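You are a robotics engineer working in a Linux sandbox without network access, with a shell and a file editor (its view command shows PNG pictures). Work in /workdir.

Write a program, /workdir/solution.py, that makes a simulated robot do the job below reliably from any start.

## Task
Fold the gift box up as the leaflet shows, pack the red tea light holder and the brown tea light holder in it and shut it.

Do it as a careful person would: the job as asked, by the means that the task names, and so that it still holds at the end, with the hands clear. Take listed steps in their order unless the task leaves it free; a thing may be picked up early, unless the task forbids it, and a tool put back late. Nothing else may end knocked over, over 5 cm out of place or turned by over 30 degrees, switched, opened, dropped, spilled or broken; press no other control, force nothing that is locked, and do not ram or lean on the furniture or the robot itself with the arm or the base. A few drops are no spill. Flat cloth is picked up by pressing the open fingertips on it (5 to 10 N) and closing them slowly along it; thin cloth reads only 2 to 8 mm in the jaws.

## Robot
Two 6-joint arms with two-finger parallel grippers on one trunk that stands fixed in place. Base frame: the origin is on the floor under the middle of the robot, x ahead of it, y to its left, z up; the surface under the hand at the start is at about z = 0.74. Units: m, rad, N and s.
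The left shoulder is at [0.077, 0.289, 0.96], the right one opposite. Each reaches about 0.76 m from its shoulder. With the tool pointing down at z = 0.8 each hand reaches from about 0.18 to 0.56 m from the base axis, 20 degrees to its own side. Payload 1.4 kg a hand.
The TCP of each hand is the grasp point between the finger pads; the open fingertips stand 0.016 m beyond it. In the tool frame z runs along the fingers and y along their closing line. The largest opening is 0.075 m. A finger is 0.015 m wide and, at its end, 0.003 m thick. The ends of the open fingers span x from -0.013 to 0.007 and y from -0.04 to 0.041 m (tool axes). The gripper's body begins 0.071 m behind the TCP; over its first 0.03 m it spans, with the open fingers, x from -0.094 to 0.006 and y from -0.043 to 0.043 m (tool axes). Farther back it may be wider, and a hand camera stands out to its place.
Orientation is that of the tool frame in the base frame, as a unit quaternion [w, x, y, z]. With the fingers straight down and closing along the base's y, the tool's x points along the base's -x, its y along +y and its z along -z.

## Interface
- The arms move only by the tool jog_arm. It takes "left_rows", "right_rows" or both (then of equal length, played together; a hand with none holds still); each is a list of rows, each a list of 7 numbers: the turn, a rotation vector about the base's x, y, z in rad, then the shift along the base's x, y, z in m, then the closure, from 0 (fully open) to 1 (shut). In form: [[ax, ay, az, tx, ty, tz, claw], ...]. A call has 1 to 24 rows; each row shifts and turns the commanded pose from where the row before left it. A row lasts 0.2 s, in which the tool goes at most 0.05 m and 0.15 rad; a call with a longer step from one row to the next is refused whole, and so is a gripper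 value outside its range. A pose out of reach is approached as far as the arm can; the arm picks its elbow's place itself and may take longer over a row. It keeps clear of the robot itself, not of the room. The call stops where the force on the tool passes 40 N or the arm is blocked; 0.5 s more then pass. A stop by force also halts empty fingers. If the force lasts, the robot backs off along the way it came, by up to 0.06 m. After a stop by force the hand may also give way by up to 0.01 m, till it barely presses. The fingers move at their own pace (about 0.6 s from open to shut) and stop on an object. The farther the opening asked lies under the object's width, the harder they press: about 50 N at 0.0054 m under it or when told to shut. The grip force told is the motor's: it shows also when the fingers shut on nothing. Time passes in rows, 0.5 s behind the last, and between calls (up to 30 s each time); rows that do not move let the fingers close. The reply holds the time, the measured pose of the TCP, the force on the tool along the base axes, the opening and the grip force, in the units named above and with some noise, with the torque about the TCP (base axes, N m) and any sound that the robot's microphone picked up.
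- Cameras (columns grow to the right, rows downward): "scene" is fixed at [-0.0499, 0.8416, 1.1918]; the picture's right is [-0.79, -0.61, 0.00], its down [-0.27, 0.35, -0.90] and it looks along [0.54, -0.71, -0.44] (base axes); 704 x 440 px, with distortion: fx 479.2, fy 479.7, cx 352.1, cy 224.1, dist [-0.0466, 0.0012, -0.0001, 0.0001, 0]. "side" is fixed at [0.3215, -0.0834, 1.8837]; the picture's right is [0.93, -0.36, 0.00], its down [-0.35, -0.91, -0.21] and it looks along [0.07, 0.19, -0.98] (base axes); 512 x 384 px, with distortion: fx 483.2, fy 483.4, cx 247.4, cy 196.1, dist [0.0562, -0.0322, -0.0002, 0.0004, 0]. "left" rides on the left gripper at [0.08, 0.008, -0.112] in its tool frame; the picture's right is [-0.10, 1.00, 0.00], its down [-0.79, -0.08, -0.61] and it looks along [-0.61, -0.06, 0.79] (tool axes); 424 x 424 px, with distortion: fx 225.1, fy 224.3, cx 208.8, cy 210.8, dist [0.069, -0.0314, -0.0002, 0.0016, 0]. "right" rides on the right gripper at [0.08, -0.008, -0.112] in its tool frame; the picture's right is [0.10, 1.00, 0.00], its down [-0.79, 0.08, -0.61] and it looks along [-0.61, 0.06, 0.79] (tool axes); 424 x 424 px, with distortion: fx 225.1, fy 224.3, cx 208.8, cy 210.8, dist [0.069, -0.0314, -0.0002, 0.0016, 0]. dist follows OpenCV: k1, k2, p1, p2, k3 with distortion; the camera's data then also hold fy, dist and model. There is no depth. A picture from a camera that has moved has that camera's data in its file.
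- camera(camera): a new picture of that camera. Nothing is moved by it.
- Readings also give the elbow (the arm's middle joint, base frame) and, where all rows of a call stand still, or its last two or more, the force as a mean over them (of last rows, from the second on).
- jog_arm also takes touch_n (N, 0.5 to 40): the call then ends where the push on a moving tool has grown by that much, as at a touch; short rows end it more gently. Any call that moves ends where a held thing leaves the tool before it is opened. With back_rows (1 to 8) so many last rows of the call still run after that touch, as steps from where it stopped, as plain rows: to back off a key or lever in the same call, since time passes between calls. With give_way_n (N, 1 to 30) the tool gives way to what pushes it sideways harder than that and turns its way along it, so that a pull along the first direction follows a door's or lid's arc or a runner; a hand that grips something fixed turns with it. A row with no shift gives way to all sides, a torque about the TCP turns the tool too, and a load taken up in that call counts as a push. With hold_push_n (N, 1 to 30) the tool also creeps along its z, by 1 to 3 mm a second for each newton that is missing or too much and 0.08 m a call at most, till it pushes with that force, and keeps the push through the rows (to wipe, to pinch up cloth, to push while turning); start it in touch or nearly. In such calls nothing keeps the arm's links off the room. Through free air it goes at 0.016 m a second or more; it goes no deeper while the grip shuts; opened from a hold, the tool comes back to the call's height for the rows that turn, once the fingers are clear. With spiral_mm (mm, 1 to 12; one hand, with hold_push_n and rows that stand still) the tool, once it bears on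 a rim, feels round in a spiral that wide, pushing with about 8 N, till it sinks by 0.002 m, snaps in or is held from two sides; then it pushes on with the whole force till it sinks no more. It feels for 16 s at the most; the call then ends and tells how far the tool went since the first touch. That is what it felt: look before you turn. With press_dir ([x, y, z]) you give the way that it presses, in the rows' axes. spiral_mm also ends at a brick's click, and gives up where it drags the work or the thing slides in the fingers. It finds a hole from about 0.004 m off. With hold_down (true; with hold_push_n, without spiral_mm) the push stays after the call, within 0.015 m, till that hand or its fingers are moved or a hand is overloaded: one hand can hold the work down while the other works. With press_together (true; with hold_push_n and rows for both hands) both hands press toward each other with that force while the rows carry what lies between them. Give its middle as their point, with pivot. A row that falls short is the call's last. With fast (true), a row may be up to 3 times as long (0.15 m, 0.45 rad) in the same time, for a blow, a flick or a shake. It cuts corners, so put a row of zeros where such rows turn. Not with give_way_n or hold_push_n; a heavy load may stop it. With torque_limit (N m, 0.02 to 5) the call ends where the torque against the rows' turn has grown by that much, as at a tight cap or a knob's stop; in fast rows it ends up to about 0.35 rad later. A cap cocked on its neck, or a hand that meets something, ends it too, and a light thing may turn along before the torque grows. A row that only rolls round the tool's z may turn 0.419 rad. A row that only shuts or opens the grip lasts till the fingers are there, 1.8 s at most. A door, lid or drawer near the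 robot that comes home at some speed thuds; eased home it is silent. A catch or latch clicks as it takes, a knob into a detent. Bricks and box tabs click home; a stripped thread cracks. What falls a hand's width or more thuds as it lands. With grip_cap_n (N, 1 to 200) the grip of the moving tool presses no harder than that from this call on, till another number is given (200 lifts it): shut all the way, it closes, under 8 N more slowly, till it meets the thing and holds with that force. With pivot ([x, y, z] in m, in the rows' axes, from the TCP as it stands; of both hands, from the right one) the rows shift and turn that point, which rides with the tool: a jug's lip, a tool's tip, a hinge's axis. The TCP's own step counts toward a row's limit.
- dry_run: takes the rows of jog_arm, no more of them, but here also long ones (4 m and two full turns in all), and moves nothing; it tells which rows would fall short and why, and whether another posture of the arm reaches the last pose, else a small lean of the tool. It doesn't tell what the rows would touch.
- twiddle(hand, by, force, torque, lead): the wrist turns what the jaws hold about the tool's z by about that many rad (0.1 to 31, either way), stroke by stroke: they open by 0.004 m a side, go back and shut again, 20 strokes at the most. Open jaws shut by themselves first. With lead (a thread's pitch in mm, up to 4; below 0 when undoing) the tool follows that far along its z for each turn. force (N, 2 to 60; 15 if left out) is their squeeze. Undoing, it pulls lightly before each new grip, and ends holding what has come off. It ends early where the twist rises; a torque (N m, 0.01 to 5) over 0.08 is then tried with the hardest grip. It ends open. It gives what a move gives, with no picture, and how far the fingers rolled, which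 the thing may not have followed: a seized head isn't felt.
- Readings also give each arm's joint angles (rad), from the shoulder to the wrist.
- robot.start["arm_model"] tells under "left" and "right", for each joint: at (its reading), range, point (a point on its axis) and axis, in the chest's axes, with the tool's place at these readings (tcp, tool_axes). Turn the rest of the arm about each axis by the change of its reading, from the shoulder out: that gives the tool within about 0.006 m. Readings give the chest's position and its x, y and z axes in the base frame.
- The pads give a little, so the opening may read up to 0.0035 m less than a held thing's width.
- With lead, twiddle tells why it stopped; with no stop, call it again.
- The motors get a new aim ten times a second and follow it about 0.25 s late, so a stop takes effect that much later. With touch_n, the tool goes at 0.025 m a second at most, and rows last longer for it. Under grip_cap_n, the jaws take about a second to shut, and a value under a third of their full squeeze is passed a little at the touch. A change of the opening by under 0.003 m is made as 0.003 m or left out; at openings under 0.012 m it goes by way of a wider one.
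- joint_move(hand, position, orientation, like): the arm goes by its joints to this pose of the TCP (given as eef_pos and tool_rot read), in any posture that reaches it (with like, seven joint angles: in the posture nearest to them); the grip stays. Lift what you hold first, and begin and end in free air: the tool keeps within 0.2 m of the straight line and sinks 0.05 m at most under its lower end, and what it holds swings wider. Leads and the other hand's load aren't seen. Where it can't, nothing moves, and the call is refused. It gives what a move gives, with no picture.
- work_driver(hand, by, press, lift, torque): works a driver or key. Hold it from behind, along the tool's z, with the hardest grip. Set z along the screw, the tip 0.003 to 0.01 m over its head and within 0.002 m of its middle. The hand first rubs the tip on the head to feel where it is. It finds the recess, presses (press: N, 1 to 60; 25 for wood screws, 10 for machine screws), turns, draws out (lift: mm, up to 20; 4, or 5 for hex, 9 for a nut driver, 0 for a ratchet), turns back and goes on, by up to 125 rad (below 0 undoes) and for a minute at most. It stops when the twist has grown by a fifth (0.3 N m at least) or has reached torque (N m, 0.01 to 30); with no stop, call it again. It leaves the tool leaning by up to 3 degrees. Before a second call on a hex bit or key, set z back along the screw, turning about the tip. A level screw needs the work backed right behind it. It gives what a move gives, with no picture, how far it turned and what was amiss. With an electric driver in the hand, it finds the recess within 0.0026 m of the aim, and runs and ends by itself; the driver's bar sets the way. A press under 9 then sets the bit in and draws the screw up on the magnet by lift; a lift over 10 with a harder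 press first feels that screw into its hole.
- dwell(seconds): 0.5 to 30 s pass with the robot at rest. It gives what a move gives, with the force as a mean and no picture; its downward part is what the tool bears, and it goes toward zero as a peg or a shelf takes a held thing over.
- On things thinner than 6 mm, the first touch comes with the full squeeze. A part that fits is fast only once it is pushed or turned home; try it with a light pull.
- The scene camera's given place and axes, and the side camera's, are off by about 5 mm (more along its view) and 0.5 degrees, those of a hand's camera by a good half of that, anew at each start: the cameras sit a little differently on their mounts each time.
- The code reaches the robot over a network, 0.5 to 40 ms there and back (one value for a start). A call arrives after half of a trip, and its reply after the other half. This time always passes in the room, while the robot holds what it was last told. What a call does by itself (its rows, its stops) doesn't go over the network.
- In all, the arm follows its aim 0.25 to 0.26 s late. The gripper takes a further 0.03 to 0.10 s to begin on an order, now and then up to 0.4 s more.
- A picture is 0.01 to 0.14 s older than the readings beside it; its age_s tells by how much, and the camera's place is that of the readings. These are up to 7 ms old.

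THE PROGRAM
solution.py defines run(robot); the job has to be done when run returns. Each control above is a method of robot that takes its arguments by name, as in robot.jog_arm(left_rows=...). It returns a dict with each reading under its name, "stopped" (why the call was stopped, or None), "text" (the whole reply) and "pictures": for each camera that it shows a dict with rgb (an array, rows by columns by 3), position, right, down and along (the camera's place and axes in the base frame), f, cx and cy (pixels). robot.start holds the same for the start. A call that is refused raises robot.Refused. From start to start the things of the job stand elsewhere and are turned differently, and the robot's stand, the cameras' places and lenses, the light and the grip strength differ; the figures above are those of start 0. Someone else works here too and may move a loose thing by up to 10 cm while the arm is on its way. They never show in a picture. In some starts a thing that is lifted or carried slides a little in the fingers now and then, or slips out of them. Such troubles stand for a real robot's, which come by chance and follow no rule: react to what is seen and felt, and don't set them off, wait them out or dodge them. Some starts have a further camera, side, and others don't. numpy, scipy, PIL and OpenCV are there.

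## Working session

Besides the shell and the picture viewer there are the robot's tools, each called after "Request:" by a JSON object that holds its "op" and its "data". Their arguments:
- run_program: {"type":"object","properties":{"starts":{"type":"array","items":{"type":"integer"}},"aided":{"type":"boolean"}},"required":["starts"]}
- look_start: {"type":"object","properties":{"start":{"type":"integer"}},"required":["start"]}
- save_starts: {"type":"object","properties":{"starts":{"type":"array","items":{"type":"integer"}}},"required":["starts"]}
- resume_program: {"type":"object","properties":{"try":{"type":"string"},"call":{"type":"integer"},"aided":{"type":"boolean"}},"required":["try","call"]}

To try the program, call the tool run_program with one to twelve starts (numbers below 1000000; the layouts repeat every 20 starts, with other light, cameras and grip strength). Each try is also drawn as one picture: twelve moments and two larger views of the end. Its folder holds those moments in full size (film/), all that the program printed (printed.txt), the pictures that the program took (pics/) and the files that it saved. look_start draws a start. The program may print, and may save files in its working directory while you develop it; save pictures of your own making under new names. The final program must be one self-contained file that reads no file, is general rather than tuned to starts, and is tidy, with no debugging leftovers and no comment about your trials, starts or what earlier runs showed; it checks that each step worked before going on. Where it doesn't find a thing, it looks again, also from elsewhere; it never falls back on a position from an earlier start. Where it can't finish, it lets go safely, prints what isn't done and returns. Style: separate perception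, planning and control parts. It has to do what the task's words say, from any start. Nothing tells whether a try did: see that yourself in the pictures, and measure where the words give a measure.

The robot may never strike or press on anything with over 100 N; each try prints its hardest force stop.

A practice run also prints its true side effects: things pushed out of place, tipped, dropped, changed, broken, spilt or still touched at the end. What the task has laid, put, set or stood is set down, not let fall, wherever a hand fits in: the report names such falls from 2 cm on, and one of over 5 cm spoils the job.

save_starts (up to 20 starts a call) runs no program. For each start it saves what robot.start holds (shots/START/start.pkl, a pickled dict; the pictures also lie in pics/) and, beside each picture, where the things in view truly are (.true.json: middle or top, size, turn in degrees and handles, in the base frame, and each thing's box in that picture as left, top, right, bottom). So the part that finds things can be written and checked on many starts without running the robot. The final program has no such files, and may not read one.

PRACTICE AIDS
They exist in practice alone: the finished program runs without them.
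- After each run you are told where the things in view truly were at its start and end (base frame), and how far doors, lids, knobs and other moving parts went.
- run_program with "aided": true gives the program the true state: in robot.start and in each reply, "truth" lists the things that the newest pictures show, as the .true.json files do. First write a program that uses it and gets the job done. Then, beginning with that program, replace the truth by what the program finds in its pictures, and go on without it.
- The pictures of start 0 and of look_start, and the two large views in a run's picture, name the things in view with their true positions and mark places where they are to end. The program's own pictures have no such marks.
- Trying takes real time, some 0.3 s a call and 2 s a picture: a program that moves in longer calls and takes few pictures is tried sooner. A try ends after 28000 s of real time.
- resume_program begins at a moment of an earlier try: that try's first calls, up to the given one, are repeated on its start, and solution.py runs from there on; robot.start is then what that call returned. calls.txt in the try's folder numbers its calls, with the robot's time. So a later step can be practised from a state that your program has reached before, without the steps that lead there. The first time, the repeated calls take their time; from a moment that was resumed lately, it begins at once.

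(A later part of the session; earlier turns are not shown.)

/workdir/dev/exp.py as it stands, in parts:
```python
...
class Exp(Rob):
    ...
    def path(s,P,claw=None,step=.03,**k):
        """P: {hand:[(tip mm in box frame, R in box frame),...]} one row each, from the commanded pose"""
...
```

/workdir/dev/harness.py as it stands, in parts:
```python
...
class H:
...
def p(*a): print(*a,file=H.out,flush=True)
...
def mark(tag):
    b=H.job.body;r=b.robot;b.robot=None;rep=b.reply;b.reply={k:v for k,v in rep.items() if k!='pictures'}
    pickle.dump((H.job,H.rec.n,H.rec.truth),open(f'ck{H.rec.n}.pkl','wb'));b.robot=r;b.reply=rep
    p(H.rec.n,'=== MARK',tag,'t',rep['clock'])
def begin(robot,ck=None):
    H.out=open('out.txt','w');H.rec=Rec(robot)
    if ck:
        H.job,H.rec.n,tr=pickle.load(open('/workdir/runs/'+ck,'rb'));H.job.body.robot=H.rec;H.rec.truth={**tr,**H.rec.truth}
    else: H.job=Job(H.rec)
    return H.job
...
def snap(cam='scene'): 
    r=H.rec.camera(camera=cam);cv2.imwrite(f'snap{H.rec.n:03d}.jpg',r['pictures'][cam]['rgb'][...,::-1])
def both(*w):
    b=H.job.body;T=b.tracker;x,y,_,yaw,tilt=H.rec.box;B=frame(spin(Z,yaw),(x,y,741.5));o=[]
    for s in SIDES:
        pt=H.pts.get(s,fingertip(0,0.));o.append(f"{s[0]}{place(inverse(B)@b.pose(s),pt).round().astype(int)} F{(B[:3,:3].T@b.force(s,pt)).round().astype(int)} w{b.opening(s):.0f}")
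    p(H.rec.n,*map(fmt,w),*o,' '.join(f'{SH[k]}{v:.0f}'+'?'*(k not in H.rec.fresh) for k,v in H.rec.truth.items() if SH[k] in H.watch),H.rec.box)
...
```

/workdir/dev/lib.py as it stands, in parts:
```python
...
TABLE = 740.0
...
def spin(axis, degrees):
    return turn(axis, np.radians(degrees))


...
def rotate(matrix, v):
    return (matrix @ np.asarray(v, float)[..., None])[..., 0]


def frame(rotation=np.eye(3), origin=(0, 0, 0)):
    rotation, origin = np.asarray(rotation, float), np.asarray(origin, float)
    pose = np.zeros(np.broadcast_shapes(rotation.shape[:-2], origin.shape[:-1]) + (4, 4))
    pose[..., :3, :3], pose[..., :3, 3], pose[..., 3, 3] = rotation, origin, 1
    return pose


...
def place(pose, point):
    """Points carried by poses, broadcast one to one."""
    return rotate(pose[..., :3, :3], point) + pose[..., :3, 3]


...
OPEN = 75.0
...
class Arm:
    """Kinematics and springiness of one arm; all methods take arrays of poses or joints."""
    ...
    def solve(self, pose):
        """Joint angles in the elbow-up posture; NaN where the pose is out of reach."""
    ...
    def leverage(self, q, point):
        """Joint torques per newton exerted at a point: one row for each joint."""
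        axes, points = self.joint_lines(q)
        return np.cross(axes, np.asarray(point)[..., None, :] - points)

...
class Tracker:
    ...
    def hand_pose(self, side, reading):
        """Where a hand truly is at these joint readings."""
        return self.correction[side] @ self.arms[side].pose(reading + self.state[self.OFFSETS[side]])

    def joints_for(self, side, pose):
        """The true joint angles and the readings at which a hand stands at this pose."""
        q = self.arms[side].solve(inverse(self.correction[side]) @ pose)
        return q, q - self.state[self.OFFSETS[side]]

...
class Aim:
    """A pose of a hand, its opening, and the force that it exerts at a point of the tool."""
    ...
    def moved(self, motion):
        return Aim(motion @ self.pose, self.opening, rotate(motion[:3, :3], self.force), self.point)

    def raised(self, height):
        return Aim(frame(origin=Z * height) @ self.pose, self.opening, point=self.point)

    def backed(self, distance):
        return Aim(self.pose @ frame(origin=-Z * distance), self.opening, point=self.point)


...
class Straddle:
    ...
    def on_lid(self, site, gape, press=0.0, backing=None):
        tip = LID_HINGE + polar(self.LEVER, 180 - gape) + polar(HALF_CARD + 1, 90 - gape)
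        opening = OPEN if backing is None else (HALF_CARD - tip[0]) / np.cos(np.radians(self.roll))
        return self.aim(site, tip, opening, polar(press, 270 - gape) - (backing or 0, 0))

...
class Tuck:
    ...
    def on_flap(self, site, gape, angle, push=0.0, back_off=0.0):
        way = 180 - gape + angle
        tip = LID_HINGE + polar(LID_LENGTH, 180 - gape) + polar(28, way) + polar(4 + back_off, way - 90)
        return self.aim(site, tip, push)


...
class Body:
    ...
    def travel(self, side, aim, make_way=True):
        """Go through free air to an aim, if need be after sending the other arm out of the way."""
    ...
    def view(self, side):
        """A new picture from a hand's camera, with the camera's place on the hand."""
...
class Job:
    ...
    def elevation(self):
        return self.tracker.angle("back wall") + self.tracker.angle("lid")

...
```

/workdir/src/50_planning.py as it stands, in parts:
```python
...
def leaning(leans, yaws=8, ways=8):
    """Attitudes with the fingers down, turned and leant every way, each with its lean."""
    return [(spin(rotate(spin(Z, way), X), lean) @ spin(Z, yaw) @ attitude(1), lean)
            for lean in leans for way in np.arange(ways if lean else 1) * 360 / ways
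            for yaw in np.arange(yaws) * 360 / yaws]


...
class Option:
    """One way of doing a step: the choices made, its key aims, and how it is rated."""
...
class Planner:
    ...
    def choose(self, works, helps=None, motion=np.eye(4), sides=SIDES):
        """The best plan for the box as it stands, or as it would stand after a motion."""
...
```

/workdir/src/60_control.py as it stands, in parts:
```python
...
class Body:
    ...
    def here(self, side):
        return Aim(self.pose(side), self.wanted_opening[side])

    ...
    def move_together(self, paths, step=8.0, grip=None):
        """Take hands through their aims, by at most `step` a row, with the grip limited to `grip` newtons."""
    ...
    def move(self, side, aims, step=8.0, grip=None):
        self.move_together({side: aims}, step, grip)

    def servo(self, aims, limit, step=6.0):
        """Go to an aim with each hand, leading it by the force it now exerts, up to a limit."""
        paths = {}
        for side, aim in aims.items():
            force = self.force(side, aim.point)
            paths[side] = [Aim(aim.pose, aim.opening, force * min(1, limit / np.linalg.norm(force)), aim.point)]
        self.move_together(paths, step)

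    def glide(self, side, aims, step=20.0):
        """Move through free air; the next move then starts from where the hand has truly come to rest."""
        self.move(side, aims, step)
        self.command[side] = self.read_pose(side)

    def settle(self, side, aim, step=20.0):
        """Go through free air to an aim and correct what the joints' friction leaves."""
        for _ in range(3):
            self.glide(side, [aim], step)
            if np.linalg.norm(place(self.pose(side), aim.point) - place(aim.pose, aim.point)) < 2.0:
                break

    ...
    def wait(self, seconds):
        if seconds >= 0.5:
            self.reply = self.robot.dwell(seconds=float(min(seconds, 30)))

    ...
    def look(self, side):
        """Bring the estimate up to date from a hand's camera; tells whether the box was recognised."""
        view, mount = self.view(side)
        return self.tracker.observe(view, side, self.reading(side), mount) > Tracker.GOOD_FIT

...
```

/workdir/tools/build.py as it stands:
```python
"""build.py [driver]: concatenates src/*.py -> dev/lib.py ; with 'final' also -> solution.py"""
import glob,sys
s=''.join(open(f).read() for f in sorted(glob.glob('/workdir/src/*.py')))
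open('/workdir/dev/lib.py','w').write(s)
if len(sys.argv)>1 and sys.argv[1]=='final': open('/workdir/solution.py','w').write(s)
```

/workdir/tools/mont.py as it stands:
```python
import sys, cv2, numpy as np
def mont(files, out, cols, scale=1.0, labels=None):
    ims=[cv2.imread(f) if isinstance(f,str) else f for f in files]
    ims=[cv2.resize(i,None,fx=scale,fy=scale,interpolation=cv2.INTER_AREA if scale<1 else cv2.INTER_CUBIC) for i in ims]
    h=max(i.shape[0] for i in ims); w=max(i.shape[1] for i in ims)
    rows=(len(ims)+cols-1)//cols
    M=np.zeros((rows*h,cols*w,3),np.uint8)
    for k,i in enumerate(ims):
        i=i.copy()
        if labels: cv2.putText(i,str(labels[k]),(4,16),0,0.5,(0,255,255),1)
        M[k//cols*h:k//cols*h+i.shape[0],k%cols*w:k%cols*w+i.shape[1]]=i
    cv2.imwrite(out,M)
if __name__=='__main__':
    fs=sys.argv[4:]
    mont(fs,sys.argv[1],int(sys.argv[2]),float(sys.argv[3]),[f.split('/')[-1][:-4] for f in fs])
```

```bash
cd /workdir; tools/r 1 200; d=$(ls -d runs/*|tail -1); python3 tools/mont.py view/a.png 3 0.55 $d/look*.jpg $d/snap*.jpg
```

```text
/workdir/runs/045_start15
554 backed l[ 1 26 71] F[ 0  0 -2] w66 r[  1 -83  37] F[1 2 0] w0 B90 LW92 D64 RW91 P61 (377, 31, 0, -1.0, 0)
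555 F ready l[ 2 26 71] F[ 0  0 -2] w66 r[  0 -96 114] F[0 0 0] w0 B90 LW92 D64 RW91 P61 (376, 31, 0, -1.0, 0)
556   look r q0.88 jump [ 0 -3  1]  box [376  32] -1 (376, 31, 0, -1.0, 0)
558 near l[ 2 26 71] F[ 0  0 -2] w66 r[  1 -83 105] F[0 0 0] w0 B90 LW92 D64 RW91? P61 (376, 31, 0, -1.0, 0)
559 push 25.4 65 l[ 1 27 71] F[-1  1 -1] w66 r[  4 -79 101] F[ 0  1 -1] w0 B90 LW92 D64 RW91? P61 (376, 31, 0, -1.0, 0)
560 push 25.4 78 l[-2 25 70] F[0 1 1] w66 r[  3 -79  95] F[-1  1 -1] w0 B90 LW92 D66 RW91? P68 (375, 35, 0, -1.0, 0)
561 push 25.4 91 l[-2 22 70] F[0 1 2] w66 r[  2 -78  89] F[-1  1 -2] w0 B90 LW92 D68 RW91? P72 (373, 38, 0, -1.0, 0)
562 push 25.4 104 l[ 0 22 72] F[1 1 3] w66 r[  3 -76  86] F[ 0  2 -2] w0 B90 LW92 D68 RW91? P82 (372, 39, 1, -2.0, 0)
563 push 25.4 116 l[-1 22 74] F[ 1 -1  3] w66 r[ -4 -69  83] F[ 0  2 -1] w0 B87 LW92 D68 RW91? P98 (378, 39, 2, -3.0, 1)
564 push 25.4 116 l[ 0 22 75] F[ 1 -2  3] w66 r[ -3 -68  83] F[ 0  2 -1] w0 B87 LW92 D68 RW91? P100 (378, 38, 2, -3.0, 1)
566 down 19.6 l[-1 24 77] F[ 0 -2  1] w66 r[ -3 -60  73] F[0 2 0] w0 B88 LW92 D63 RW91? P101 (382, 30, 0, -3.0, 0)
567 down 13.8 l[ 0 23 76] F[-1 -2  0] w66 r[ -4 -61  60] F[0 1 0] w0 B89 LW92 D64 RW91? P96 (382, 30, 0, -2.0, 0)
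568 down 8.0 l[-2 22 69] F[-1 -2 -2] w66 r[ -4 -64  43] F[0 1 0] w0 B90 LW92 D68 RW91? P97 (382, 30, 0, -2.0, 0)
570 out l[ 0 29 66] F[ 0  0 -4] w69 r[ -4 -95  76] F[ 0 -2  2] w0 B85 LW92 D75 RW91? P52 (380, 22, 0, -2.0, 0)
571 press -4 l[-1 28 64] F[-1  0 -6] w70 r[ -4 -98  74] F[ 0 -1  3] w0 B86 LW92 D77 RW91? P46 (380, 22, 0, -2.0, 0)
572 press -9 l[-1 27 63] F[-1  0 -7] w70 r[  -4 -100   73] F[0 0 3] w0 B86 LW92 D78 RW91? P40 (380, 22, 0, -2.0, 0)
574 free l[  1  84 102] F[0 0 0] w73 r[ -6 -75  74] F[ 0 -1  2] w0 B63 LW92 D58 RW91? P49 (377, -2, 0, 0.0, 0)
575 later l[  1  84 102] F[0 0 0] w73 r[ -5 -75  75] F[ 0 -1  2] w0 B63 LW92 D58 RW91? P49 (377, -2, 0, 0.0, 0)
576   look r q0.72 jump [ 0  0 -1]  box [377  -1] 0 (377, -2, 0, 0.0, 0)
577   look l q0.73 jump [-2  3  3]  box [376  -4] -0 (377, -2, 0, 0.0, 0)
577 === MARK shut t 1204.5
wall 29 clock 1204.5 n 577
```

```bash
cd /workdir; python3 - <<'E'
s=open('src/60_control.py').read()
old=s[s.index("    def servo(self"):s.index("    def glide(self")]
new='''    def servo(self, aims, limit, step=6.0):
        """Go to an aim with each hand, leading it by what it now trails, up to about `limit` newtons."""
        paths = {}
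        for side, aim in aims.items():
            arm, reading = self.arms[side], self.reading(side)
            most = limit * np.linalg.norm(arm.leverage(reading, place(arm.pose(reading), aim.point)), axis=1)
            lead = np.clip(arm.solve(self.command[side]) - reading, -most / Arm.STIFFNESS, most / Arm.STIFFNESS)
            pose = self.tracker.hand_pose(side, self.tracker.joints_for(side, aim.pose)[1] + lead)
            paths[side] = [Aim(pose, aim.opening, point=aim.point)]
        self.move_together(paths, step)

'''
s=s.replace(old,new)
open('src/60_control.py','w').write(s)
E
python3 tools/build.py; cat > solution.py <<'E'
import sys; sys.path.insert(0,'/workdir/dev')
from harness import *
@guarded
def run(robot):
    j=begin(robot,'043_start15/ck553.pkl');b=j.body;H.cheat=True;H.watch='B D LW RW P'.split()
    rear,front,straddle,tuck=j.keep;T=j.tracker;tuck.roll=35
    site=j.site('back wall')
    hold=straddle.on_lid(site,15,2,0.);hold.opening-=6
    b.move(rear,[hold]*3);both('backed')
    b.glide(front,[b.here(front).backed(25),tuck.on_flap(site,25,60,0,22)],12);both('F ready')
    hold=Aim(b.pose(rear),hold.opening,point=hold.point)
    b.look(front);site=j.site('back wall');g=180-j.elevation()
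    b.settle(front,tuck.on_flap(site,g,60,0,6),8);both('near')
    for P in (65,78,91,104,116,116):
        b.servo({rear:hold,front:tuck.on_flap(site,g,P)},6);both('push',g,P)
    snap(front)
    for d in np.linspace(0,g-8,5)[1:]:
        low=hold.moved(frame(origin=-Z*d*1.0))
        b.servo({rear:low,front:tuck.on_flap(site,g-d,P-d/2)},6);both('down',g-d)
    snap(front)
    b.glide(front,[tuck.on_flap(site,g-d,70),tuck.on_flap(site,g-d,70).backed(45)],8);both('out')
    for dd in (6,12):
        b.servo({rear:low.moved(frame(origin=-Z*dd))},6);both('press',dd)
    b.wait(10)
    b.glide(rear,[Aim(b.here(rear).pose,OPEN)]*2+[Aim(b.here(rear).raised(70).pose,OPEN)]);both('free')
    b.wait(20);both('later');b.look(front);b.look(rear);mark('shut')
E
```

```text
(no output)
```

Request:
{"op": "resume_program", "data": {"try": "043_start15", "call": 553, "aided": true}}

```text
start 15: the program ran to its end; ended at 1207 s after 26 calls; force stops 0; side effects: gift lid is still touched; picture: runs/046_start15/film.png
truly, at the start (base frame, m): gift box middle [0.368, 0.016, 0.741], turned 3.0 degrees; tea light holder middle [0.296, -0.259, 0.749], turned -158.0 degrees; gift box inside top [0.368, 0.017, 0.743], turned 3.0 degrees; tea light holder middle [0.489, -0.215, 0.749], turned 74.0 degrees; gift box left side middle [0.257, 0.009, 0.741], turned to 0.0 degrees (shut 90.0, open 0.0); gift box inner wall middle [0.377, -0.144, 0.741], turned to 0.0 degrees (shut 90.0, open 0.0); maple band middle [0.325, -0.393, 0.746], turned -90.0 degrees; gift box left back ear middle [0.252, 0.114, 0.741], turned to 0.0 degrees (shut 90.0, open 0.0); mill head middle [0.435, -0.393, 0.759], turned -90.0 degrees; gift box wall top middle [0.376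, -0.117, 0.741], turned to -0.0 degrees (shut 90.0, open 0.0); gift box left front ear middle [0.264, -0.098, 0.741], turned to -0.0 degrees (shut 90.0, open 0.0); gift box back wall middle [0.362, 0.121, 0.741], turned to -0.0 degrees (shut 90.0, open 0.0); gift box front wall middle [0.374, -0.09, 0.741], turned to -0.0 degrees (shut 90.0, open 0.0); gift box left lid wing middle [0.256, 0.219, 0.741], turned to 0.0 degrees (shut 90.0, open 0.0); mill collar middle [0.355, -0.488, 0.748], turned -90.0 degrees; gift box right front ear middle [0.484, -0.085, 0.741], turned to -0.0 degrees (shut 90.0, open 0.0)
truly, at the end (base frame, m): gift box middle [0.372, -0.022, 0.741], turned -2.0 degrees; tea light holder middle [0.296, -0.259, 0.749], turned -158.0 degrees; gift box inside top [0.372, -0.02, 0.743], turned -2.0 degrees; tea light holder middle [0.489, -0.215, 0.749], turned 74.0 degrees; gift box lid middle [0.374, 0.056, 0.854], turned to 51.5 degrees (shut 90.0, open 0.0); gift box wall top middle [0.369, -0.101, 0.79], turned to 82.7 degrees (shut 90.0, open 0.0); gift box inner wall middle [0.369, -0.097, 0.767], turned to 96.4 degrees (shut 90.0, open 0.0); gift box front wall middle [0.369, -0.104, 0.766], turned to 89.4 degrees (shut 90.0, open 0.0); gift box left front ear middle [0.312, -0.099, 0.766], turned to 89.6 degrees (shut 90.0, open 0.0); gift box right lid wing middle [0.455, 0.035, 0.851], turned to 90.6 degrees (shut 90.0, open 0.0); gift box lid flap middle [0.373, 0.01, 0.931], turned to 52.3 degrees (shut 90.0, open 0.0); gift box left lid wing middle [0.292, 0.04, 0.851], turned to 91.8 degrees (shut 90.0, open 0.0); gift box back wall middle [0.374, 0.072, 0.762], turned to 59.6 degrees (shut 90.0, open 0.0); gift box right side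 middle [0.459, -0.025, 0.766], turned to 88.8 degrees (shut 90.0, open 0.0); gift box right back ear middle [0.434, 0.056, 0.766], turned to 87.0 degrees (shut 90.0, open 0.0); gift box left back ear middle [0.314, 0.059, 0.766], turned to 87.0 degrees (shut 90.0, open 0.0)
truly, parts that move: gift box left side turns from 90 (shut) to 0 (open) degrees: 0 at the start, 0 to 88.8 on the way, 88.8 at the end; gift box inner wall turns from 90 (shut) to 0 (open) degrees: 0 at the start, 0 to 96.6 on the way, 96.4 at the end; gift box left back ear turns from 90 (shut) to 0 (open) degrees: 0 at the start, 0 to 90 on the way, 87 at the end; gift box wall top turns from 90 (shut) to 0 (open) degrees: -0 at the start, -0 to 82.7 on the way, 82.7 at the end; gift box left front ear turns from 90 (shut) to 0 (open) degrees: -0 at the start, -0 to 89.6 on the way, 89.6 at the end; gift box back wall turns from 90 (shut) to 0 (open) degrees: -0 at the start, -0 to 90.5 on the way, 59.6 at the end; gift box front wall turns from 90 (shut) to 0 (open) degrees: -0 at the start, -0 to 89.5 on the way, 89.4 at the end; gift box left lid wing turns from 90 (shut) to 0 (open) degrees: 0 at the start, 0 to 92.2 on the way, 91.8 at the end
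```

```bash
cd /workdir; tools/r 1 200; d=$(ls -d runs/*|tail -1); python3 tools/mont.py view/a.png 3 0.55 $d/look*.jpg $d/snap*.jpg
```

```text
/workdir/runs/046_start15
554 backed l[ 1 24 71] F[ 0 -1 -3] w61 r[  1 -84  37] F[1 2 0] w0 B90 LW92 D65 RW91 P61 (377, 32, 0, -1.0, 0)
555 F ready l[ 1 24 71] F[ 0 -1 -3] w61 r[ -1 -96 115] F[0 0 0] w0 B90 LW92 D65 RW91 P61 (377, 32, 0, -1.0, 0)
556   look r q0.90 jump [ 1 -2  1]  box [377  33] -1 (377, 32, 0, -1.0, 0)
559 near l[ 2 24 71] F[ 0 -1 -3] w61 r[ -1 -85 101] F[0 0 0] w0 B90 LW92 D66 RW91? P61 (376, 32, 0, -1.0, 0)
560 push 24.0 65 l[ 2 24 71] F[ 0  0 -2] w61 r[  0 -80  95] F[0 0 0] w0 B90 LW92 D66 RW91? P62 (376, 32, 0, -1.0, 0)
561 push 24.0 78 l[ 1 25 69] F[-1  1 -1] w61 r[ -1 -79  89] F[ 0  1 -1] w0 B90 LW92 D69 RW91? P66 (377, 32, 0, -1.0, 0)
562 push 24.0 91 l[ 1 24 68] F[-1  1  0] w61 r[  0 -75  85] F[ 0  2 -2] w0 B89 LW92 D70 RW91? P78 (376, 33, 0, -1.0, 0)
563 push 24.0 104 l[ 1 26 68] F[0 0 1] w61 r[ -1 -68  82] F[0 2 0] w0 B85 LW92 D75 RW91? P89 (375, 34, 0, 0.0, 0)
564 push 24.0 116 l[ 1 26 68] F[ 0 -1  1] w61 r[  0 -65  80] F[ 0  3 -1] w0 B85 LW92 D75 RW91? P98 (376, 35, 0, 0.0, 0)
565 push 24.0 116 l[ 1 26 67] F[ 0 -2  1] w61 r[  0 -64  80] F[ 0  4 -1] w0 B85 LW92 D75 RW91? P102 (376, 35, 0, 0.0, 0)
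567 down 20.0 l[ 1 26 67] F[ 0 -4  1] w61 r[  0 -63  75] F[ 1  4 -2] w0 B86 LW92 D76 RW91? P107 (376, 35, 0, 0.0, 0)
568 down 16.0 l[ 2 26 64] F[ 0 -4  0] w61 r[  2 -62  62] F[0 3 0] w0 B86 LW92 D78 RW91? P113 (377, 31, 0, -2.0, 0)
569 down 12.0 l[ 3 26 63] F[ 0 -3  0] w61 r[  0 -60  50] F[0 3 0] w0 B86 LW92 D79 RW91? P115 (376, 27, 0, -2.0, 0)
570 down 8.0 l[ 2 26 61] F[ 0 -3  0] w61 r[  0 -58  42] F[1 3 0] w0 B86 LW92 D81 RW91? P114 (377, 26, 0, -2.0, 0)
572 out l[ 3 28 67] F[ 0  0 -1] w61 r[  2 -93  76] F[0 0 0] w0 B89 LW92 D70 RW91? P54 (374, 15, 0, -2.0, 0)
573 press 6 l[ 4 30 67] F[ 0  1 -4] w61 r[  2 -93  76] F[0 0 0] w0 B88 LW92 D71 RW91? P54 (374, 15, 0, -2.0, 0)
574 press 12 l[ 4 32 66] F[ 1  1 -7] w62 r[  1 -95  75] F[0 0 0] w0 B85 LW92 D76 RW91? P45 (374, 15, 0, -2.0, 0)
576 free l[  4  96 115] F[0 0 0] w75 r[  2 -59  75] F[0 1 0] w0 B60 LW92 D52 RW91? P52 (372, -22, 0, -2.0, 0)
577 later l[  4  95 116] F[0 0 0] w75 r[  3 -58  76] F[0 1 0] w0 B60 LW92 D52 RW91? P52 (372, -22, 0, -2.0, 0)
578   look r q0.84 jump [ 0  0 -1]  box [372 -21] -2 (372, -22, 0, -2.0, 0)
579   look l q0.78 jump [-4  3  2]  box [372 -24] -3 (372, -22, 0, -2.0, 0)
579 === MARK shut t 1206.4
wall 32 clock 1206.4 n 579
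```

```bash
cd /workdir; cat > solution.py <<'E'
import sys; sys.path.insert(0,'/workdir/dev')
from harness import *
@guarded
def run(robot):
    j=begin(robot,'043_start15/ck553.pkl');b=j.body;H.cheat=True;H.watch='B D LW RW P'.split()
    rear,front,straddle,tuck=j.keep;T=j.tracker;tuck.roll=40
    site=j.site('back wall')
    hold=straddle.on_lid(site,13,2,0.);hold.opening-=6
    b.move(rear,[hold]*3);both('backed')
    b.glide(front,[b.here(front).backed(25),tuck.on_flap(site,25,60,0,22)],12);both('F ready')
    hold=Aim(b.pose(rear),hold.opening,point=hold.point)
    b.look(front);site=j.site('back wall');g=180-j.elevation()
    b.settle(front,tuck.on_flap(site,g,60,0,6),8);both('near')
    for P in (70,85,100,114,114):
        b.servo({rear:hold,front:tuck.on_flap(site,g-2,P)},6);both('push',g,P)
    snap(front)
    for k in (.35,.7,1,1,1):
        low=hold.moved(frame(origin=-Z*k*(g-5)))
        fa=tuck.on_flap(site,g-2-k*(g-18),P-5*k)
        b.servo({rear:low,front:fa},9);both('down',k)
    snap(front)
    b.glide(front,[b.here(front).backed(45)],8);both('out')
    for dd in (6,10):
        b.servo({rear:low.moved(frame(origin=-Z*dd))},6);both('press',dd)
    b.wait(10)
    b.glide(rear,[Aim(b.here(rear).pose,OPEN)]*2+[Aim(b.here(rear).raised(70).pose,OPEN)]);both('free')
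    b.wait(20);both('later');b.look(front);b.look(rear);mark('shut')
E
```

```text
(no output)
```

Request:
{"op": "resume_program", "data": {"try": "043_start15", "call": 553, "aided": true}}

```text
start 15: the program ran to its end; ended at 1205 s after 26 calls; force stops 0; side effects: none; picture: runs/047_start15/film.png
truly, at the start (base frame, m): gift box middle [0.368, 0.016, 0.741], turned 3.0 degrees; tea light holder middle [0.296, -0.259, 0.749], turned -158.0 degrees; gift box inside top [0.368, 0.017, 0.743], turned 3.0 degrees; tea light holder middle [0.489, -0.215, 0.749], turned 74.0 degrees; gift box left side middle [0.257, 0.009, 0.741], turned to 0.0 degrees (shut 90.0, open 0.0); gift box inner wall middle [0.377, -0.144, 0.741], turned to 0.0 degrees (shut 90.0, open 0.0); maple band middle [0.325, -0.393, 0.746], turned -90.0 degrees; gift box left back ear middle [0.252, 0.114, 0.741], turned to 0.0 degrees (shut 90.0, open 0.0); mill head middle [0.435, -0.393, 0.759], turned -90.0 degrees; gift box wall top middle [0.376, -0.117, 0.741], turned to -0.0 degrees (shut 90.0, open 0.0); gift box left front ear middle [0.264, -0.098, 0.741], turned to -0.0 degrees (shut 90.0, open 0.0); gift box back wall middle [0.362, 0.121, 0.741], turned to -0.0 degrees (shut 90.0, open 0.0); gift box front wall middle [0.374, -0.09, 0.741], turned to -0.0 degrees (shut 90.0, open 0.0); gift box left lid wing middle [0.256, 0.219, 0.741], turned to 0.0 degrees (shut 90.0, open 0.0); mill collar middle [0.355, -0.488, 0.748], turned -90.0 degrees; gift box right front ear middle [0.484, -0.085, 0.741], turned to -0.0 degrees (shut 90.0, open 0.0)
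truly, at the end (base frame, m): gift box middle [0.377, 0.022, 0.741], turned -3.0 degrees; tea light holder middle [0.296, -0.259, 0.749], turned -158.0 degrees; tea light holder middle [0.489, -0.215, 0.749], turned 74.0 degrees; gift box wall top middle [0.373, -0.056, 0.79], turned to 82.7 degrees (shut 90.0, open 0.0); gift box lid flap middle [0.374, -0.048, 0.776], turned to 88.6 degrees (shut 90.0, open 0.0); gift box front wall middle [0.373, -0.06, 0.766], turned to 89.4 degrees (shut 90.0, open 0.0); gift box inner wall middle [0.373, -0.053, 0.767], turned to 96.3 degrees (shut 90.0, open 0.0); gift box lid middle [0.378, 0.029, 0.792], turned to 90.6 degrees (shut 90.0, open 0.0); gift box left front ear middle [0.316, -0.053, 0.766], turned to 89.6 degrees (shut 90.0, open 0.0); gift box back wall middle [0.382, 0.105, 0.766], turned to 87.2 degrees (shut 90.0, open 0.0); gift box left back ear middle [0.322, 0.104, 0.766], turned to 89.4 degrees (shut 90.0, open 0.0); gift box left lid wing middle [0.296, 0.03, 0.774], turned to 91.7 degrees (shut 90.0, open 0.0); gift box right side middle [0.464, 0.017, 0.766], turned to 89.0 degrees (shut 90.0, open 0.0); gift box left side middle [0.291, 0.027, 0.766], turned to 89.0 degrees (shut 90.0, open 0.0); gift box leaflet middle [0.632, 0.07, 0.887], turned -89.0 degrees; mill head middle [0.435, -0.393, 0.759], turned -90.0 degrees
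truly, parts that move: gift box left side turns from 90 (shut) to 0 (open) degrees: 0 at the start, 0 to 89 on the way, 89 at the end; gift box inner wall turns from 90 (shut) to 0 (open) degrees: 0 at the start, 0 to 96.6 on the way, 96.3 at the end; gift box left back ear turns from 90 (shut) to 0 (open) degrees: 0 at the start, 0 to 90 on the way, 89.4 at the end; gift box wall top turns from 90 (shut) to 0 (open) degrees: -0 at the start, -0 to 82.7 on the way, 82.7 at the end; gift box left front ear turns from 90 (shut) to 0 (open) degrees: -0 at the start, -0 to 89.6 on the way, 89.6 at the end; gift box back wall turns from 90 (shut) to 0 (open) degrees: -0 at the start, -0 to 90.5 on the way, 87.2 at the end; gift box front wall turns from 90 (shut) to 0 (open) degrees: -0 at the start, -0 to 89.5 on the way, 89.4 at the end; gift box left lid wing turns from 90 (shut) to 0 (open) degrees: 0 at the start, 0 to 92.2 on the way, 91.7 at the end
```

```bash
cd /workdir; tools/r 1 200; d=$(ls -d runs/*|tail -1); python3 tools/mont.py view/a.png 3 0.55 $d/look*.jpg $d/snap*.jpg
```

```text
/workdir/runs/047_start15
554 backed l[ 1 24 70] F[ 0  0 -2] w62 r[  1 -84  37] F[1 2 0] w0 B90 LW92 D67 RW91 P61 (377, 32, 0, -1.0, 0)
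555 F ready l[ 1 24 69] F[ 0  0 -2] w62 r[ -1 -97 115] F[0 0 0] w0 B90 LW92 D67 RW91 P61 (377, 32, 0, -1.0, 0)
556   look r q0.90 jump [ 1 -2  1]  box [377  33] -1 (377, 32, 0, -1.0, 0)
559 near l[ 2 23 69] F[ 0  0 -2] w62 r[ -1 -87  93] F[0 0 0] w0 B90 LW92 D67 RW91? P61 (376, 32, 0, -1.0, 0)
560 push 22.1 70 l[ 2 24 67] F[ 0  1 -1] w62 r[  1 -83  84] F[ 0  1 -1] w0 B90 LW92 D70 RW91? P63 (376, 32, 0, -1.0, 0)
561 push 22.1 85 l[ 0 23 66] F[0 1 0] w62 r[  1 -79  77] F[ 0  2 -1] w0 B90 LW92 D72 RW91? P74 (375, 34, 0, -1.0, 0)
562 push 22.1 100 l[ 1 24 66] F[0 0 1] w62 r[  1 -73  72] F[ 0  2 -2] w0 B87 LW92 D75 RW91? P85 (375, 34, 0, -1.0, 0)
563 push 22.1 114 l[ 0 24 66] F[0 0 2] w62 r[  1 -68  71] F[ 0  3 -2] w0 B86 LW92 D77 RW91? P94 (376, 35, 0, -1.0, 0)
564 push 22.1 114 l[ 1 25 65] F[ 0 -1  2] w62 r[  1 -66  70] F[ 0  3 -1] w0 B86 LW92 D77 RW91? P99 (376, 35, 0, -1.0, 0)
566 down 0.3 l[ 1 24 65] F[ 0 -3  2] w62 r[  2 -65  69] F[ 0  3 -1] w0 B86 LW92 D77 RW91? P104 (377, 34, 0, -2.0, 0)
567 down 0.7 l[ 2 26 65] F[ 0 -4 -1] w62 r[  0 -63  64] F[0 3 0] w0 B86 LW92 D78 RW91? P107 (378, 30, 0, -2.0, 0)
568 down 1 l[ 1 25 62] F[ 0 -6 -4] w62 r[  1 -65  59] F[0 3 0] w0 B87 LW92 D79 RW91? P109 (378, 29, 0, -3.0, 0)
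569 down 1 l[ 1 25 61] F[ 0 -7 -6] w63 r[  0 -65  58] F[0 4 0] w0 B87 LW92 D80 RW91? P109 (378, 29, 0, -3.0, 0)
570 down 1 l[ 2 24 61] F[ 0 -6 -8] w63 r[ -1 -66  56] F[0 3 1] w0 B87 LW92 D81 RW91? P109 (378, 29, 0, -3.0, 0)
572 out l[ 2 26 59] F[ 0 -3 -4] w62 r[ -3 -86  86] F[0 0 0] w0 B87 LW92 D84 RW91? P91 (379, 21, 0, -3.0, 0)
573 press 6 l[ 3 27 54] F[-1  0 -3] w62 r[ -3 -86  86] F[0 0 0] w0 B87 LW92 D88 RW91? P90 (379, 21, 0, -3.0, 0)
574 press 10 l[ 4 26 52] F[-1  2 -2] w62 r[ -2 -87  86] F[0 0 0] w0 B87 LW92 D90 RW91? P89 (378, 22, 0, -3.0, 0)
576 free l[  4  52 104] F[0 0 0] w75 r[ -1 -87  87] F[0 0 0] w0 B87 LW92 D91 RW91? P89 (377, 22, 0, -3.0, 0)
577 later l[  5  52 104] F[0 0 0] w75 r[  0 -87  88] F[0 0 0] w0 B87 LW92 D91 RW91? P89 (377, 22, 0, -3.0, 0)
578   look r q0.87 jump [-1 -1 -1]  box [377  23] -3 (377, 22, 0, -3.0, 0)
579   look l q0.94 jump [-2  6  3]  box [377  19] -3 (377, 22, 0, -3.0, 0)
579 === MARK shut t 1204.6
wall 25 clock 1204.6 n 579
```

View /workdir/view/a.png

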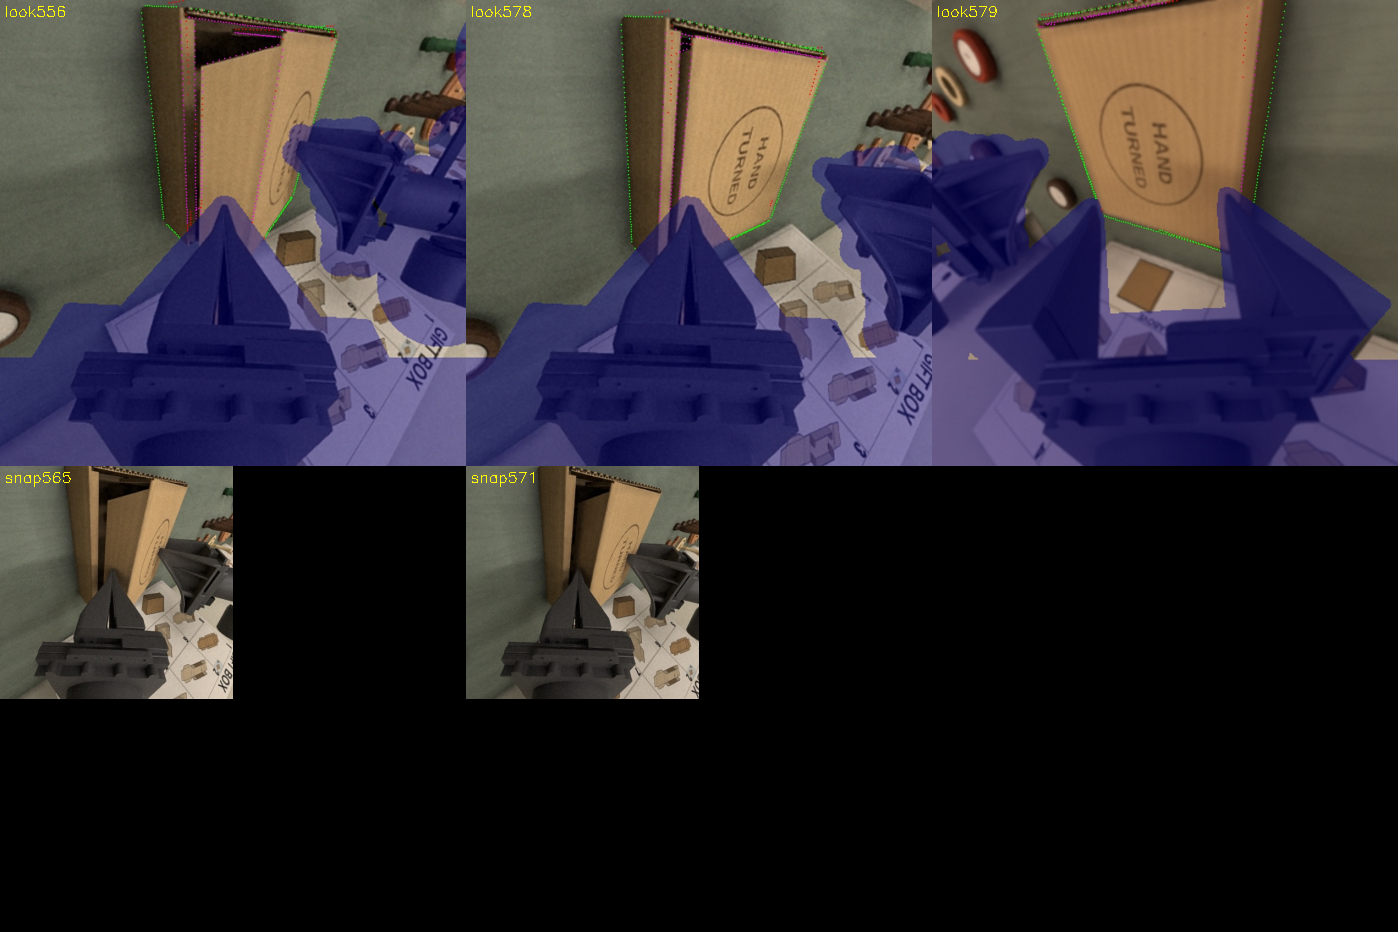

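```bash
cd /workdir; cp solution.py dev/tuck_ok.py
```

```text
(no output)
```

```bash
cd /workdir; python3 - <<'E'
import pickle,sys,numpy as np
for s in range(20):
    r=pickle.load(open(f'shots/{s}/start.pkl','rb'))
    print(s,(np.array(r['left_eef_pos'])*1000).round(),(np.array(r['right_eef_pos'])*1000).round(),r['chest position'],list(r['pictures']),np.round(r['pictures']['scene']['position'],2)) if s%2==0 else None
E
cat >> src/50_planning.py <<'E'


def viewing_options(target):
    """Ways for a hand to stand high above a point so that its camera has it in the clear."""
    options, sight = [], rotate(spin(-Y, 14), Z)
    for (rotation, lean), distance in product(leaning((0, 12, 24), 12, 6), (450, 410, 370)):
        eye = target - rotate(rotation, sight) * distance
        aim = Aim(frame(rotation, eye - rotate(rotation, (80, 0, -112))), OPEN)
        askew = 1 - abs(rotation[0, 0])
        if aim.pose[2, 3] > TABLE + 205:
            options.append(Option(None, [aim], (450 - distance) / 300 + askew / 3 + (1 + rotate(rotation, sight)[2])))
    return options
E
python3 tools/build.py; cat > solution.py <<'E'
import sys; sys.path.insert(0,'/workdir/dev')
from harness import *
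class R0:
    front=0
    def clearance(s,p): return np.minimum(p[...,2]-TABLE-150,(455-p[...,0])*.93+(p[...,2]-TABLE)*.37)
@guarded
def run(robot):
    j=begin(robot);b=j.body;j.planner.room=R0();out=[]
    for side,way in (('right',-1),('left',1)):
        for x,y in ((250,60),(440,60),(440,340),(250,400)):
            plan=j.planner.choose(viewing_options(np.array([x,y*way,TABLE])),sides=[side])
            b.travel(side,plan.work.aims[0]);v,m=b.view(side)
            p(side,x,y,round(plan.merit,2),plan.work.aims[0].pose[:3,3],plan.work.aims[0].pose[:3,2]*10,plan.work.aims[0].pose[:3,0]*10)
            out.append((side,v.data,v.usable,b.reading(side),m,b.reply.get('truth')))
    pickle.dump((robot.start,out,H.rec.camera(camera='scene')),open('survey.pkl','wb'))
E
```

```text
0 [312. 117. 952.] [ 271. -452.  994.] [-0.0, -0.0, 0.9601] ['scene', 'right', 'left', 'side'] [-0.05  0.84  1.19]
2 [306. 134. 978.] [ 273. -454.  950.] [-0.0, 0.0001, 0.9602] ['scene', 'right', 'left', 'side'] [-0.06  1.2   1.35]
4 [360. 276. 951.] [ 290. -421.  949.] [-0.0001, -0.0001, 0.9601] ['scene', 'right', 'left', 'side'] [0.08 0.97 1.13]
6 [326. 222. 950.] [ 295. -410.  949.] [0.0, 0.0, 0.96] ['scene', 'right', 'left', 'side'] [-0.05  0.92  1.13]
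8 [315. 240. 951.] [ 303. -391.  972.] [0.0001, -0.0, 0.9601] ['scene', 'right', 'left', 'side'] [0.02 0.01 1.49]
10 [359. 326. 950.] [ 311. -366.  946.] [-0.0, -0.0, 0.9599] ['scene', 'right', 'left', 'side'] [0.32 1.05 1.09]
12 [274.  -4. 952.] [ 279. -278.  951.] [0.0, 0.0001, 0.96] ['scene', 'right', 'left', 'side'] [ 0.07 -0.83  1.1 ]
14 [267.  67. 977.] [ 289. -163.  992.] [0.0001, -0.0001, 0.9601] ['scene', 'right', 'left', 'side'] [0.09 0.92 1.04]
16 [307. 374. 949.] [ 279. -278.  977.] [-0.0001, -0.0001, 0.96] ['scene', 'right', 'left', 'side'] [ 0.56 -0.76  1.2 ]
18 [317. 102. 951.] [ 382. -184.  950.] [0.0, 0.0001, 0.96] ['scene', 'right', 'left', 'side'] [0.39 0.89 1.14]
```

Request:
{"op": "run_program", "data": {"starts": [10], "aided": true}}

```text
start 10: the program ran to its end; ended at 52 s after 21 calls; force stops 0; side effects: none; picture: runs/048_start10/film.png
truly, at the start (base frame, m): gift box middle [0.28, 0.261, 0.741], turned 2.0 degrees; tea light holder middle [0.249, -0.044, 0.749], turned -63.0 degrees; gift box inside top [0.28, 0.263, 0.743], turned 2.0 degrees; tea light holder middle [0.464, -0.034, 0.749], turned 18.0 degrees; gift box leaflet middle [0.533, 0.252, 0.887], turned -90.0 degrees; mill foot middle [0.405, -0.408, 0.827], turned -90.0 degrees; mill knob middle [0.355, -0.288, 0.75], turned -90.0 degrees; gift box right back ear middle [0.388, 0.369, 0.741], turned to 0.0 degrees (shut 90.0, open 0.0); mill collar middle [0.255, -0.288, 0.748], turned -90.0 degrees; gift box right side middle [0.391, 0.264, 0.741], turned to 0.0 degrees (shut 90.0, open 0.0); gift box back wall middle [0.277, 0.367, 0.741], turned to -0.0 degrees (shut 90.0, open 0.0); pepper mill leaflet middle [0.533, -0.408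, 0.887], turned -90.0 degrees; mill head middle [0.335, -0.193, 0.759], turned -90.0 degrees; gift box right lid wing middle [0.375, 0.473, 0.741], turned to 0.0 degrees (shut 90.0, open 0.0); gift box lid middle [0.275, 0.467, 0.741], turned to 0.0 degrees (shut 90.0, open 0.0); gift box right front ear middle [0.393, 0.157, 0.741], turned to -0.0 degrees (shut 90.0, open 0.0)
truly, at the end (base frame, m): gift box middle [0.28, 0.261, 0.741], turned 2.0 degrees; tea light holder middle [0.249, -0.044, 0.749], turned -63.0 degrees; gift box inside top [0.28, 0.263, 0.743], turned 2.0 degrees; tea light holder middle [0.464, -0.034, 0.749], turned 18.0 degrees; gift box back wall middle [0.277, 0.367, 0.741], turned to -0.0 degrees (shut 90.0, open 0.0); gift box lid middle [0.275, 0.467, 0.741], turned to 0.0 degrees (shut 90.0, open 0.0); gift box left back ear middle [0.167, 0.363, 0.741], turned to 0.0 degrees (shut 90.0, open 0.0); mill collar middle [0.255, -0.288, 0.748], turned -90.0 degrees; gift box left lid wing middle [0.174, 0.468, 0.741], turned to 0.0 degrees (shut 90.0, open 0.0); mill foot middle [0.405, -0.408, 0.827], turned -90.0 degrees; mill knob middle [0.355, -0.288, 0.75], turned -90.0 degrees; gift box right back ear middle [0.388, 0.369, 0.741], turned to 0.0 degrees (shut 90.0, open 0.0); gift box right lid wing middle [0.375, 0.473, 0.741], turned to 0.0 degrees (shut 90.0, open 0.0); gift box left side middle [0.169, 0.258, 0.741], turned to 0.0 degrees (shut 90.0, open 0.0); gift box lid flap middle [0.272, 0.563, 0.741], turned to 0.0 degrees (shut 90.0, open 0.0); pepper mill leaflet middle [0.533, -0.408, 0.887], turned -90.0 degrees
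truly, parts that move: gift box right back ear turns from 90 (shut) to 0 (open) degrees: 0 at the start, 0 to 0 on the way, 0 at the end; gift box right side turns from 90 (shut) to 0 (open) degrees: 0 at the start, 0 to 0 on the way, 0 at the end; gift box back wall turns from 90 (shut) to 0 (open) degrees: -0 at the start, -0 to -0 on the way, -0 at the end; gift box right lid wing turns from 90 (shut) to 0 (open) degrees: 0 at the start, 0 to 0 on the way, 0 at the end; gift box lid turns from 90 (shut) to 0 (open) degrees: 0 at the start, 0 to 0 on the way, 0 at the end; gift box right front ear turns from 90 (shut) to 0 (open) degrees: -0 at the start, -0 to -0 on the way, -0 at the end; gift box front wall turns from 90 (shut) to 0 (open) degrees: -0 at the start, -0 to -0 on the way, -0 at the end; gift box left back ear turns from 90 (shut) to 0 (open) degrees: 0 at the start, 0 to 0 on the way, 0 at the end
```

```bash
cd /workdir; tools/r 1 200; d=$(ls -d runs/*|tail -1); python3 tools/mont.py view/a.png 4 0.75 $d/pics/0*[1-9]_{right,left}.png $d/pics/0[1-9]0_{right,left}.png 2>&1 | tail -1; ls $d/pics | head -30
```

```text
/workdir/runs/048_start10
right 250 60 0.94 [ 162.6 -127.1 1046.7] [ 3.5  2.  -9.1] [ 9.4 -0.4  3.5]
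right 440 60 0.78 [ 301.7 -111.  1030.7] [ 3.5  2.  -9.1] [-8.3  5.2 -2. ]
right 440 340 0.78 [ 338.2 -382.1 1046.7] [ 3.5  2.  -9.1] [4.4 8.3 3.5]
right 250 400 0.7 [ 240.5 -400.   987. ] [  0.   0. -10.] [-10.   0.   0.]
left 250 60 0.94 [ 162.6  127.1 1046.7] [ 3.5 -2.  -9.1] [9.4 0.4 3.5]
left 440 60 0.78 [ 301.7  111.  1030.7] [ 3.5 -2.  -9.1] [-8.3 -5.2 -2. ]
left 440 340 0.78 [ 338.2  297.9 1046.7] [ 3.5  2.  -9.1] [4.4 8.3 3.5]
left 250 400 0.7 [240.5 400.  987. ] [  0.   0. -10.] [-10.   0.   0.]
wall 21 clock 52.4 n 21

000_left.json
000_left.png
000_right.json
000_right.png
000_scene.json
000_scene.png
000_side.json
000_side.png
004_right.json
004_right.png
008_right.json
008_right.png
011_right.json
011_right.png
014_right.json
014_right.png
018_left.json
018_left.png
022_left.json
022_left.png
025_left.json
025_left.png
028_left.json
028_left.png
029_scene.json
029_scene.png
```

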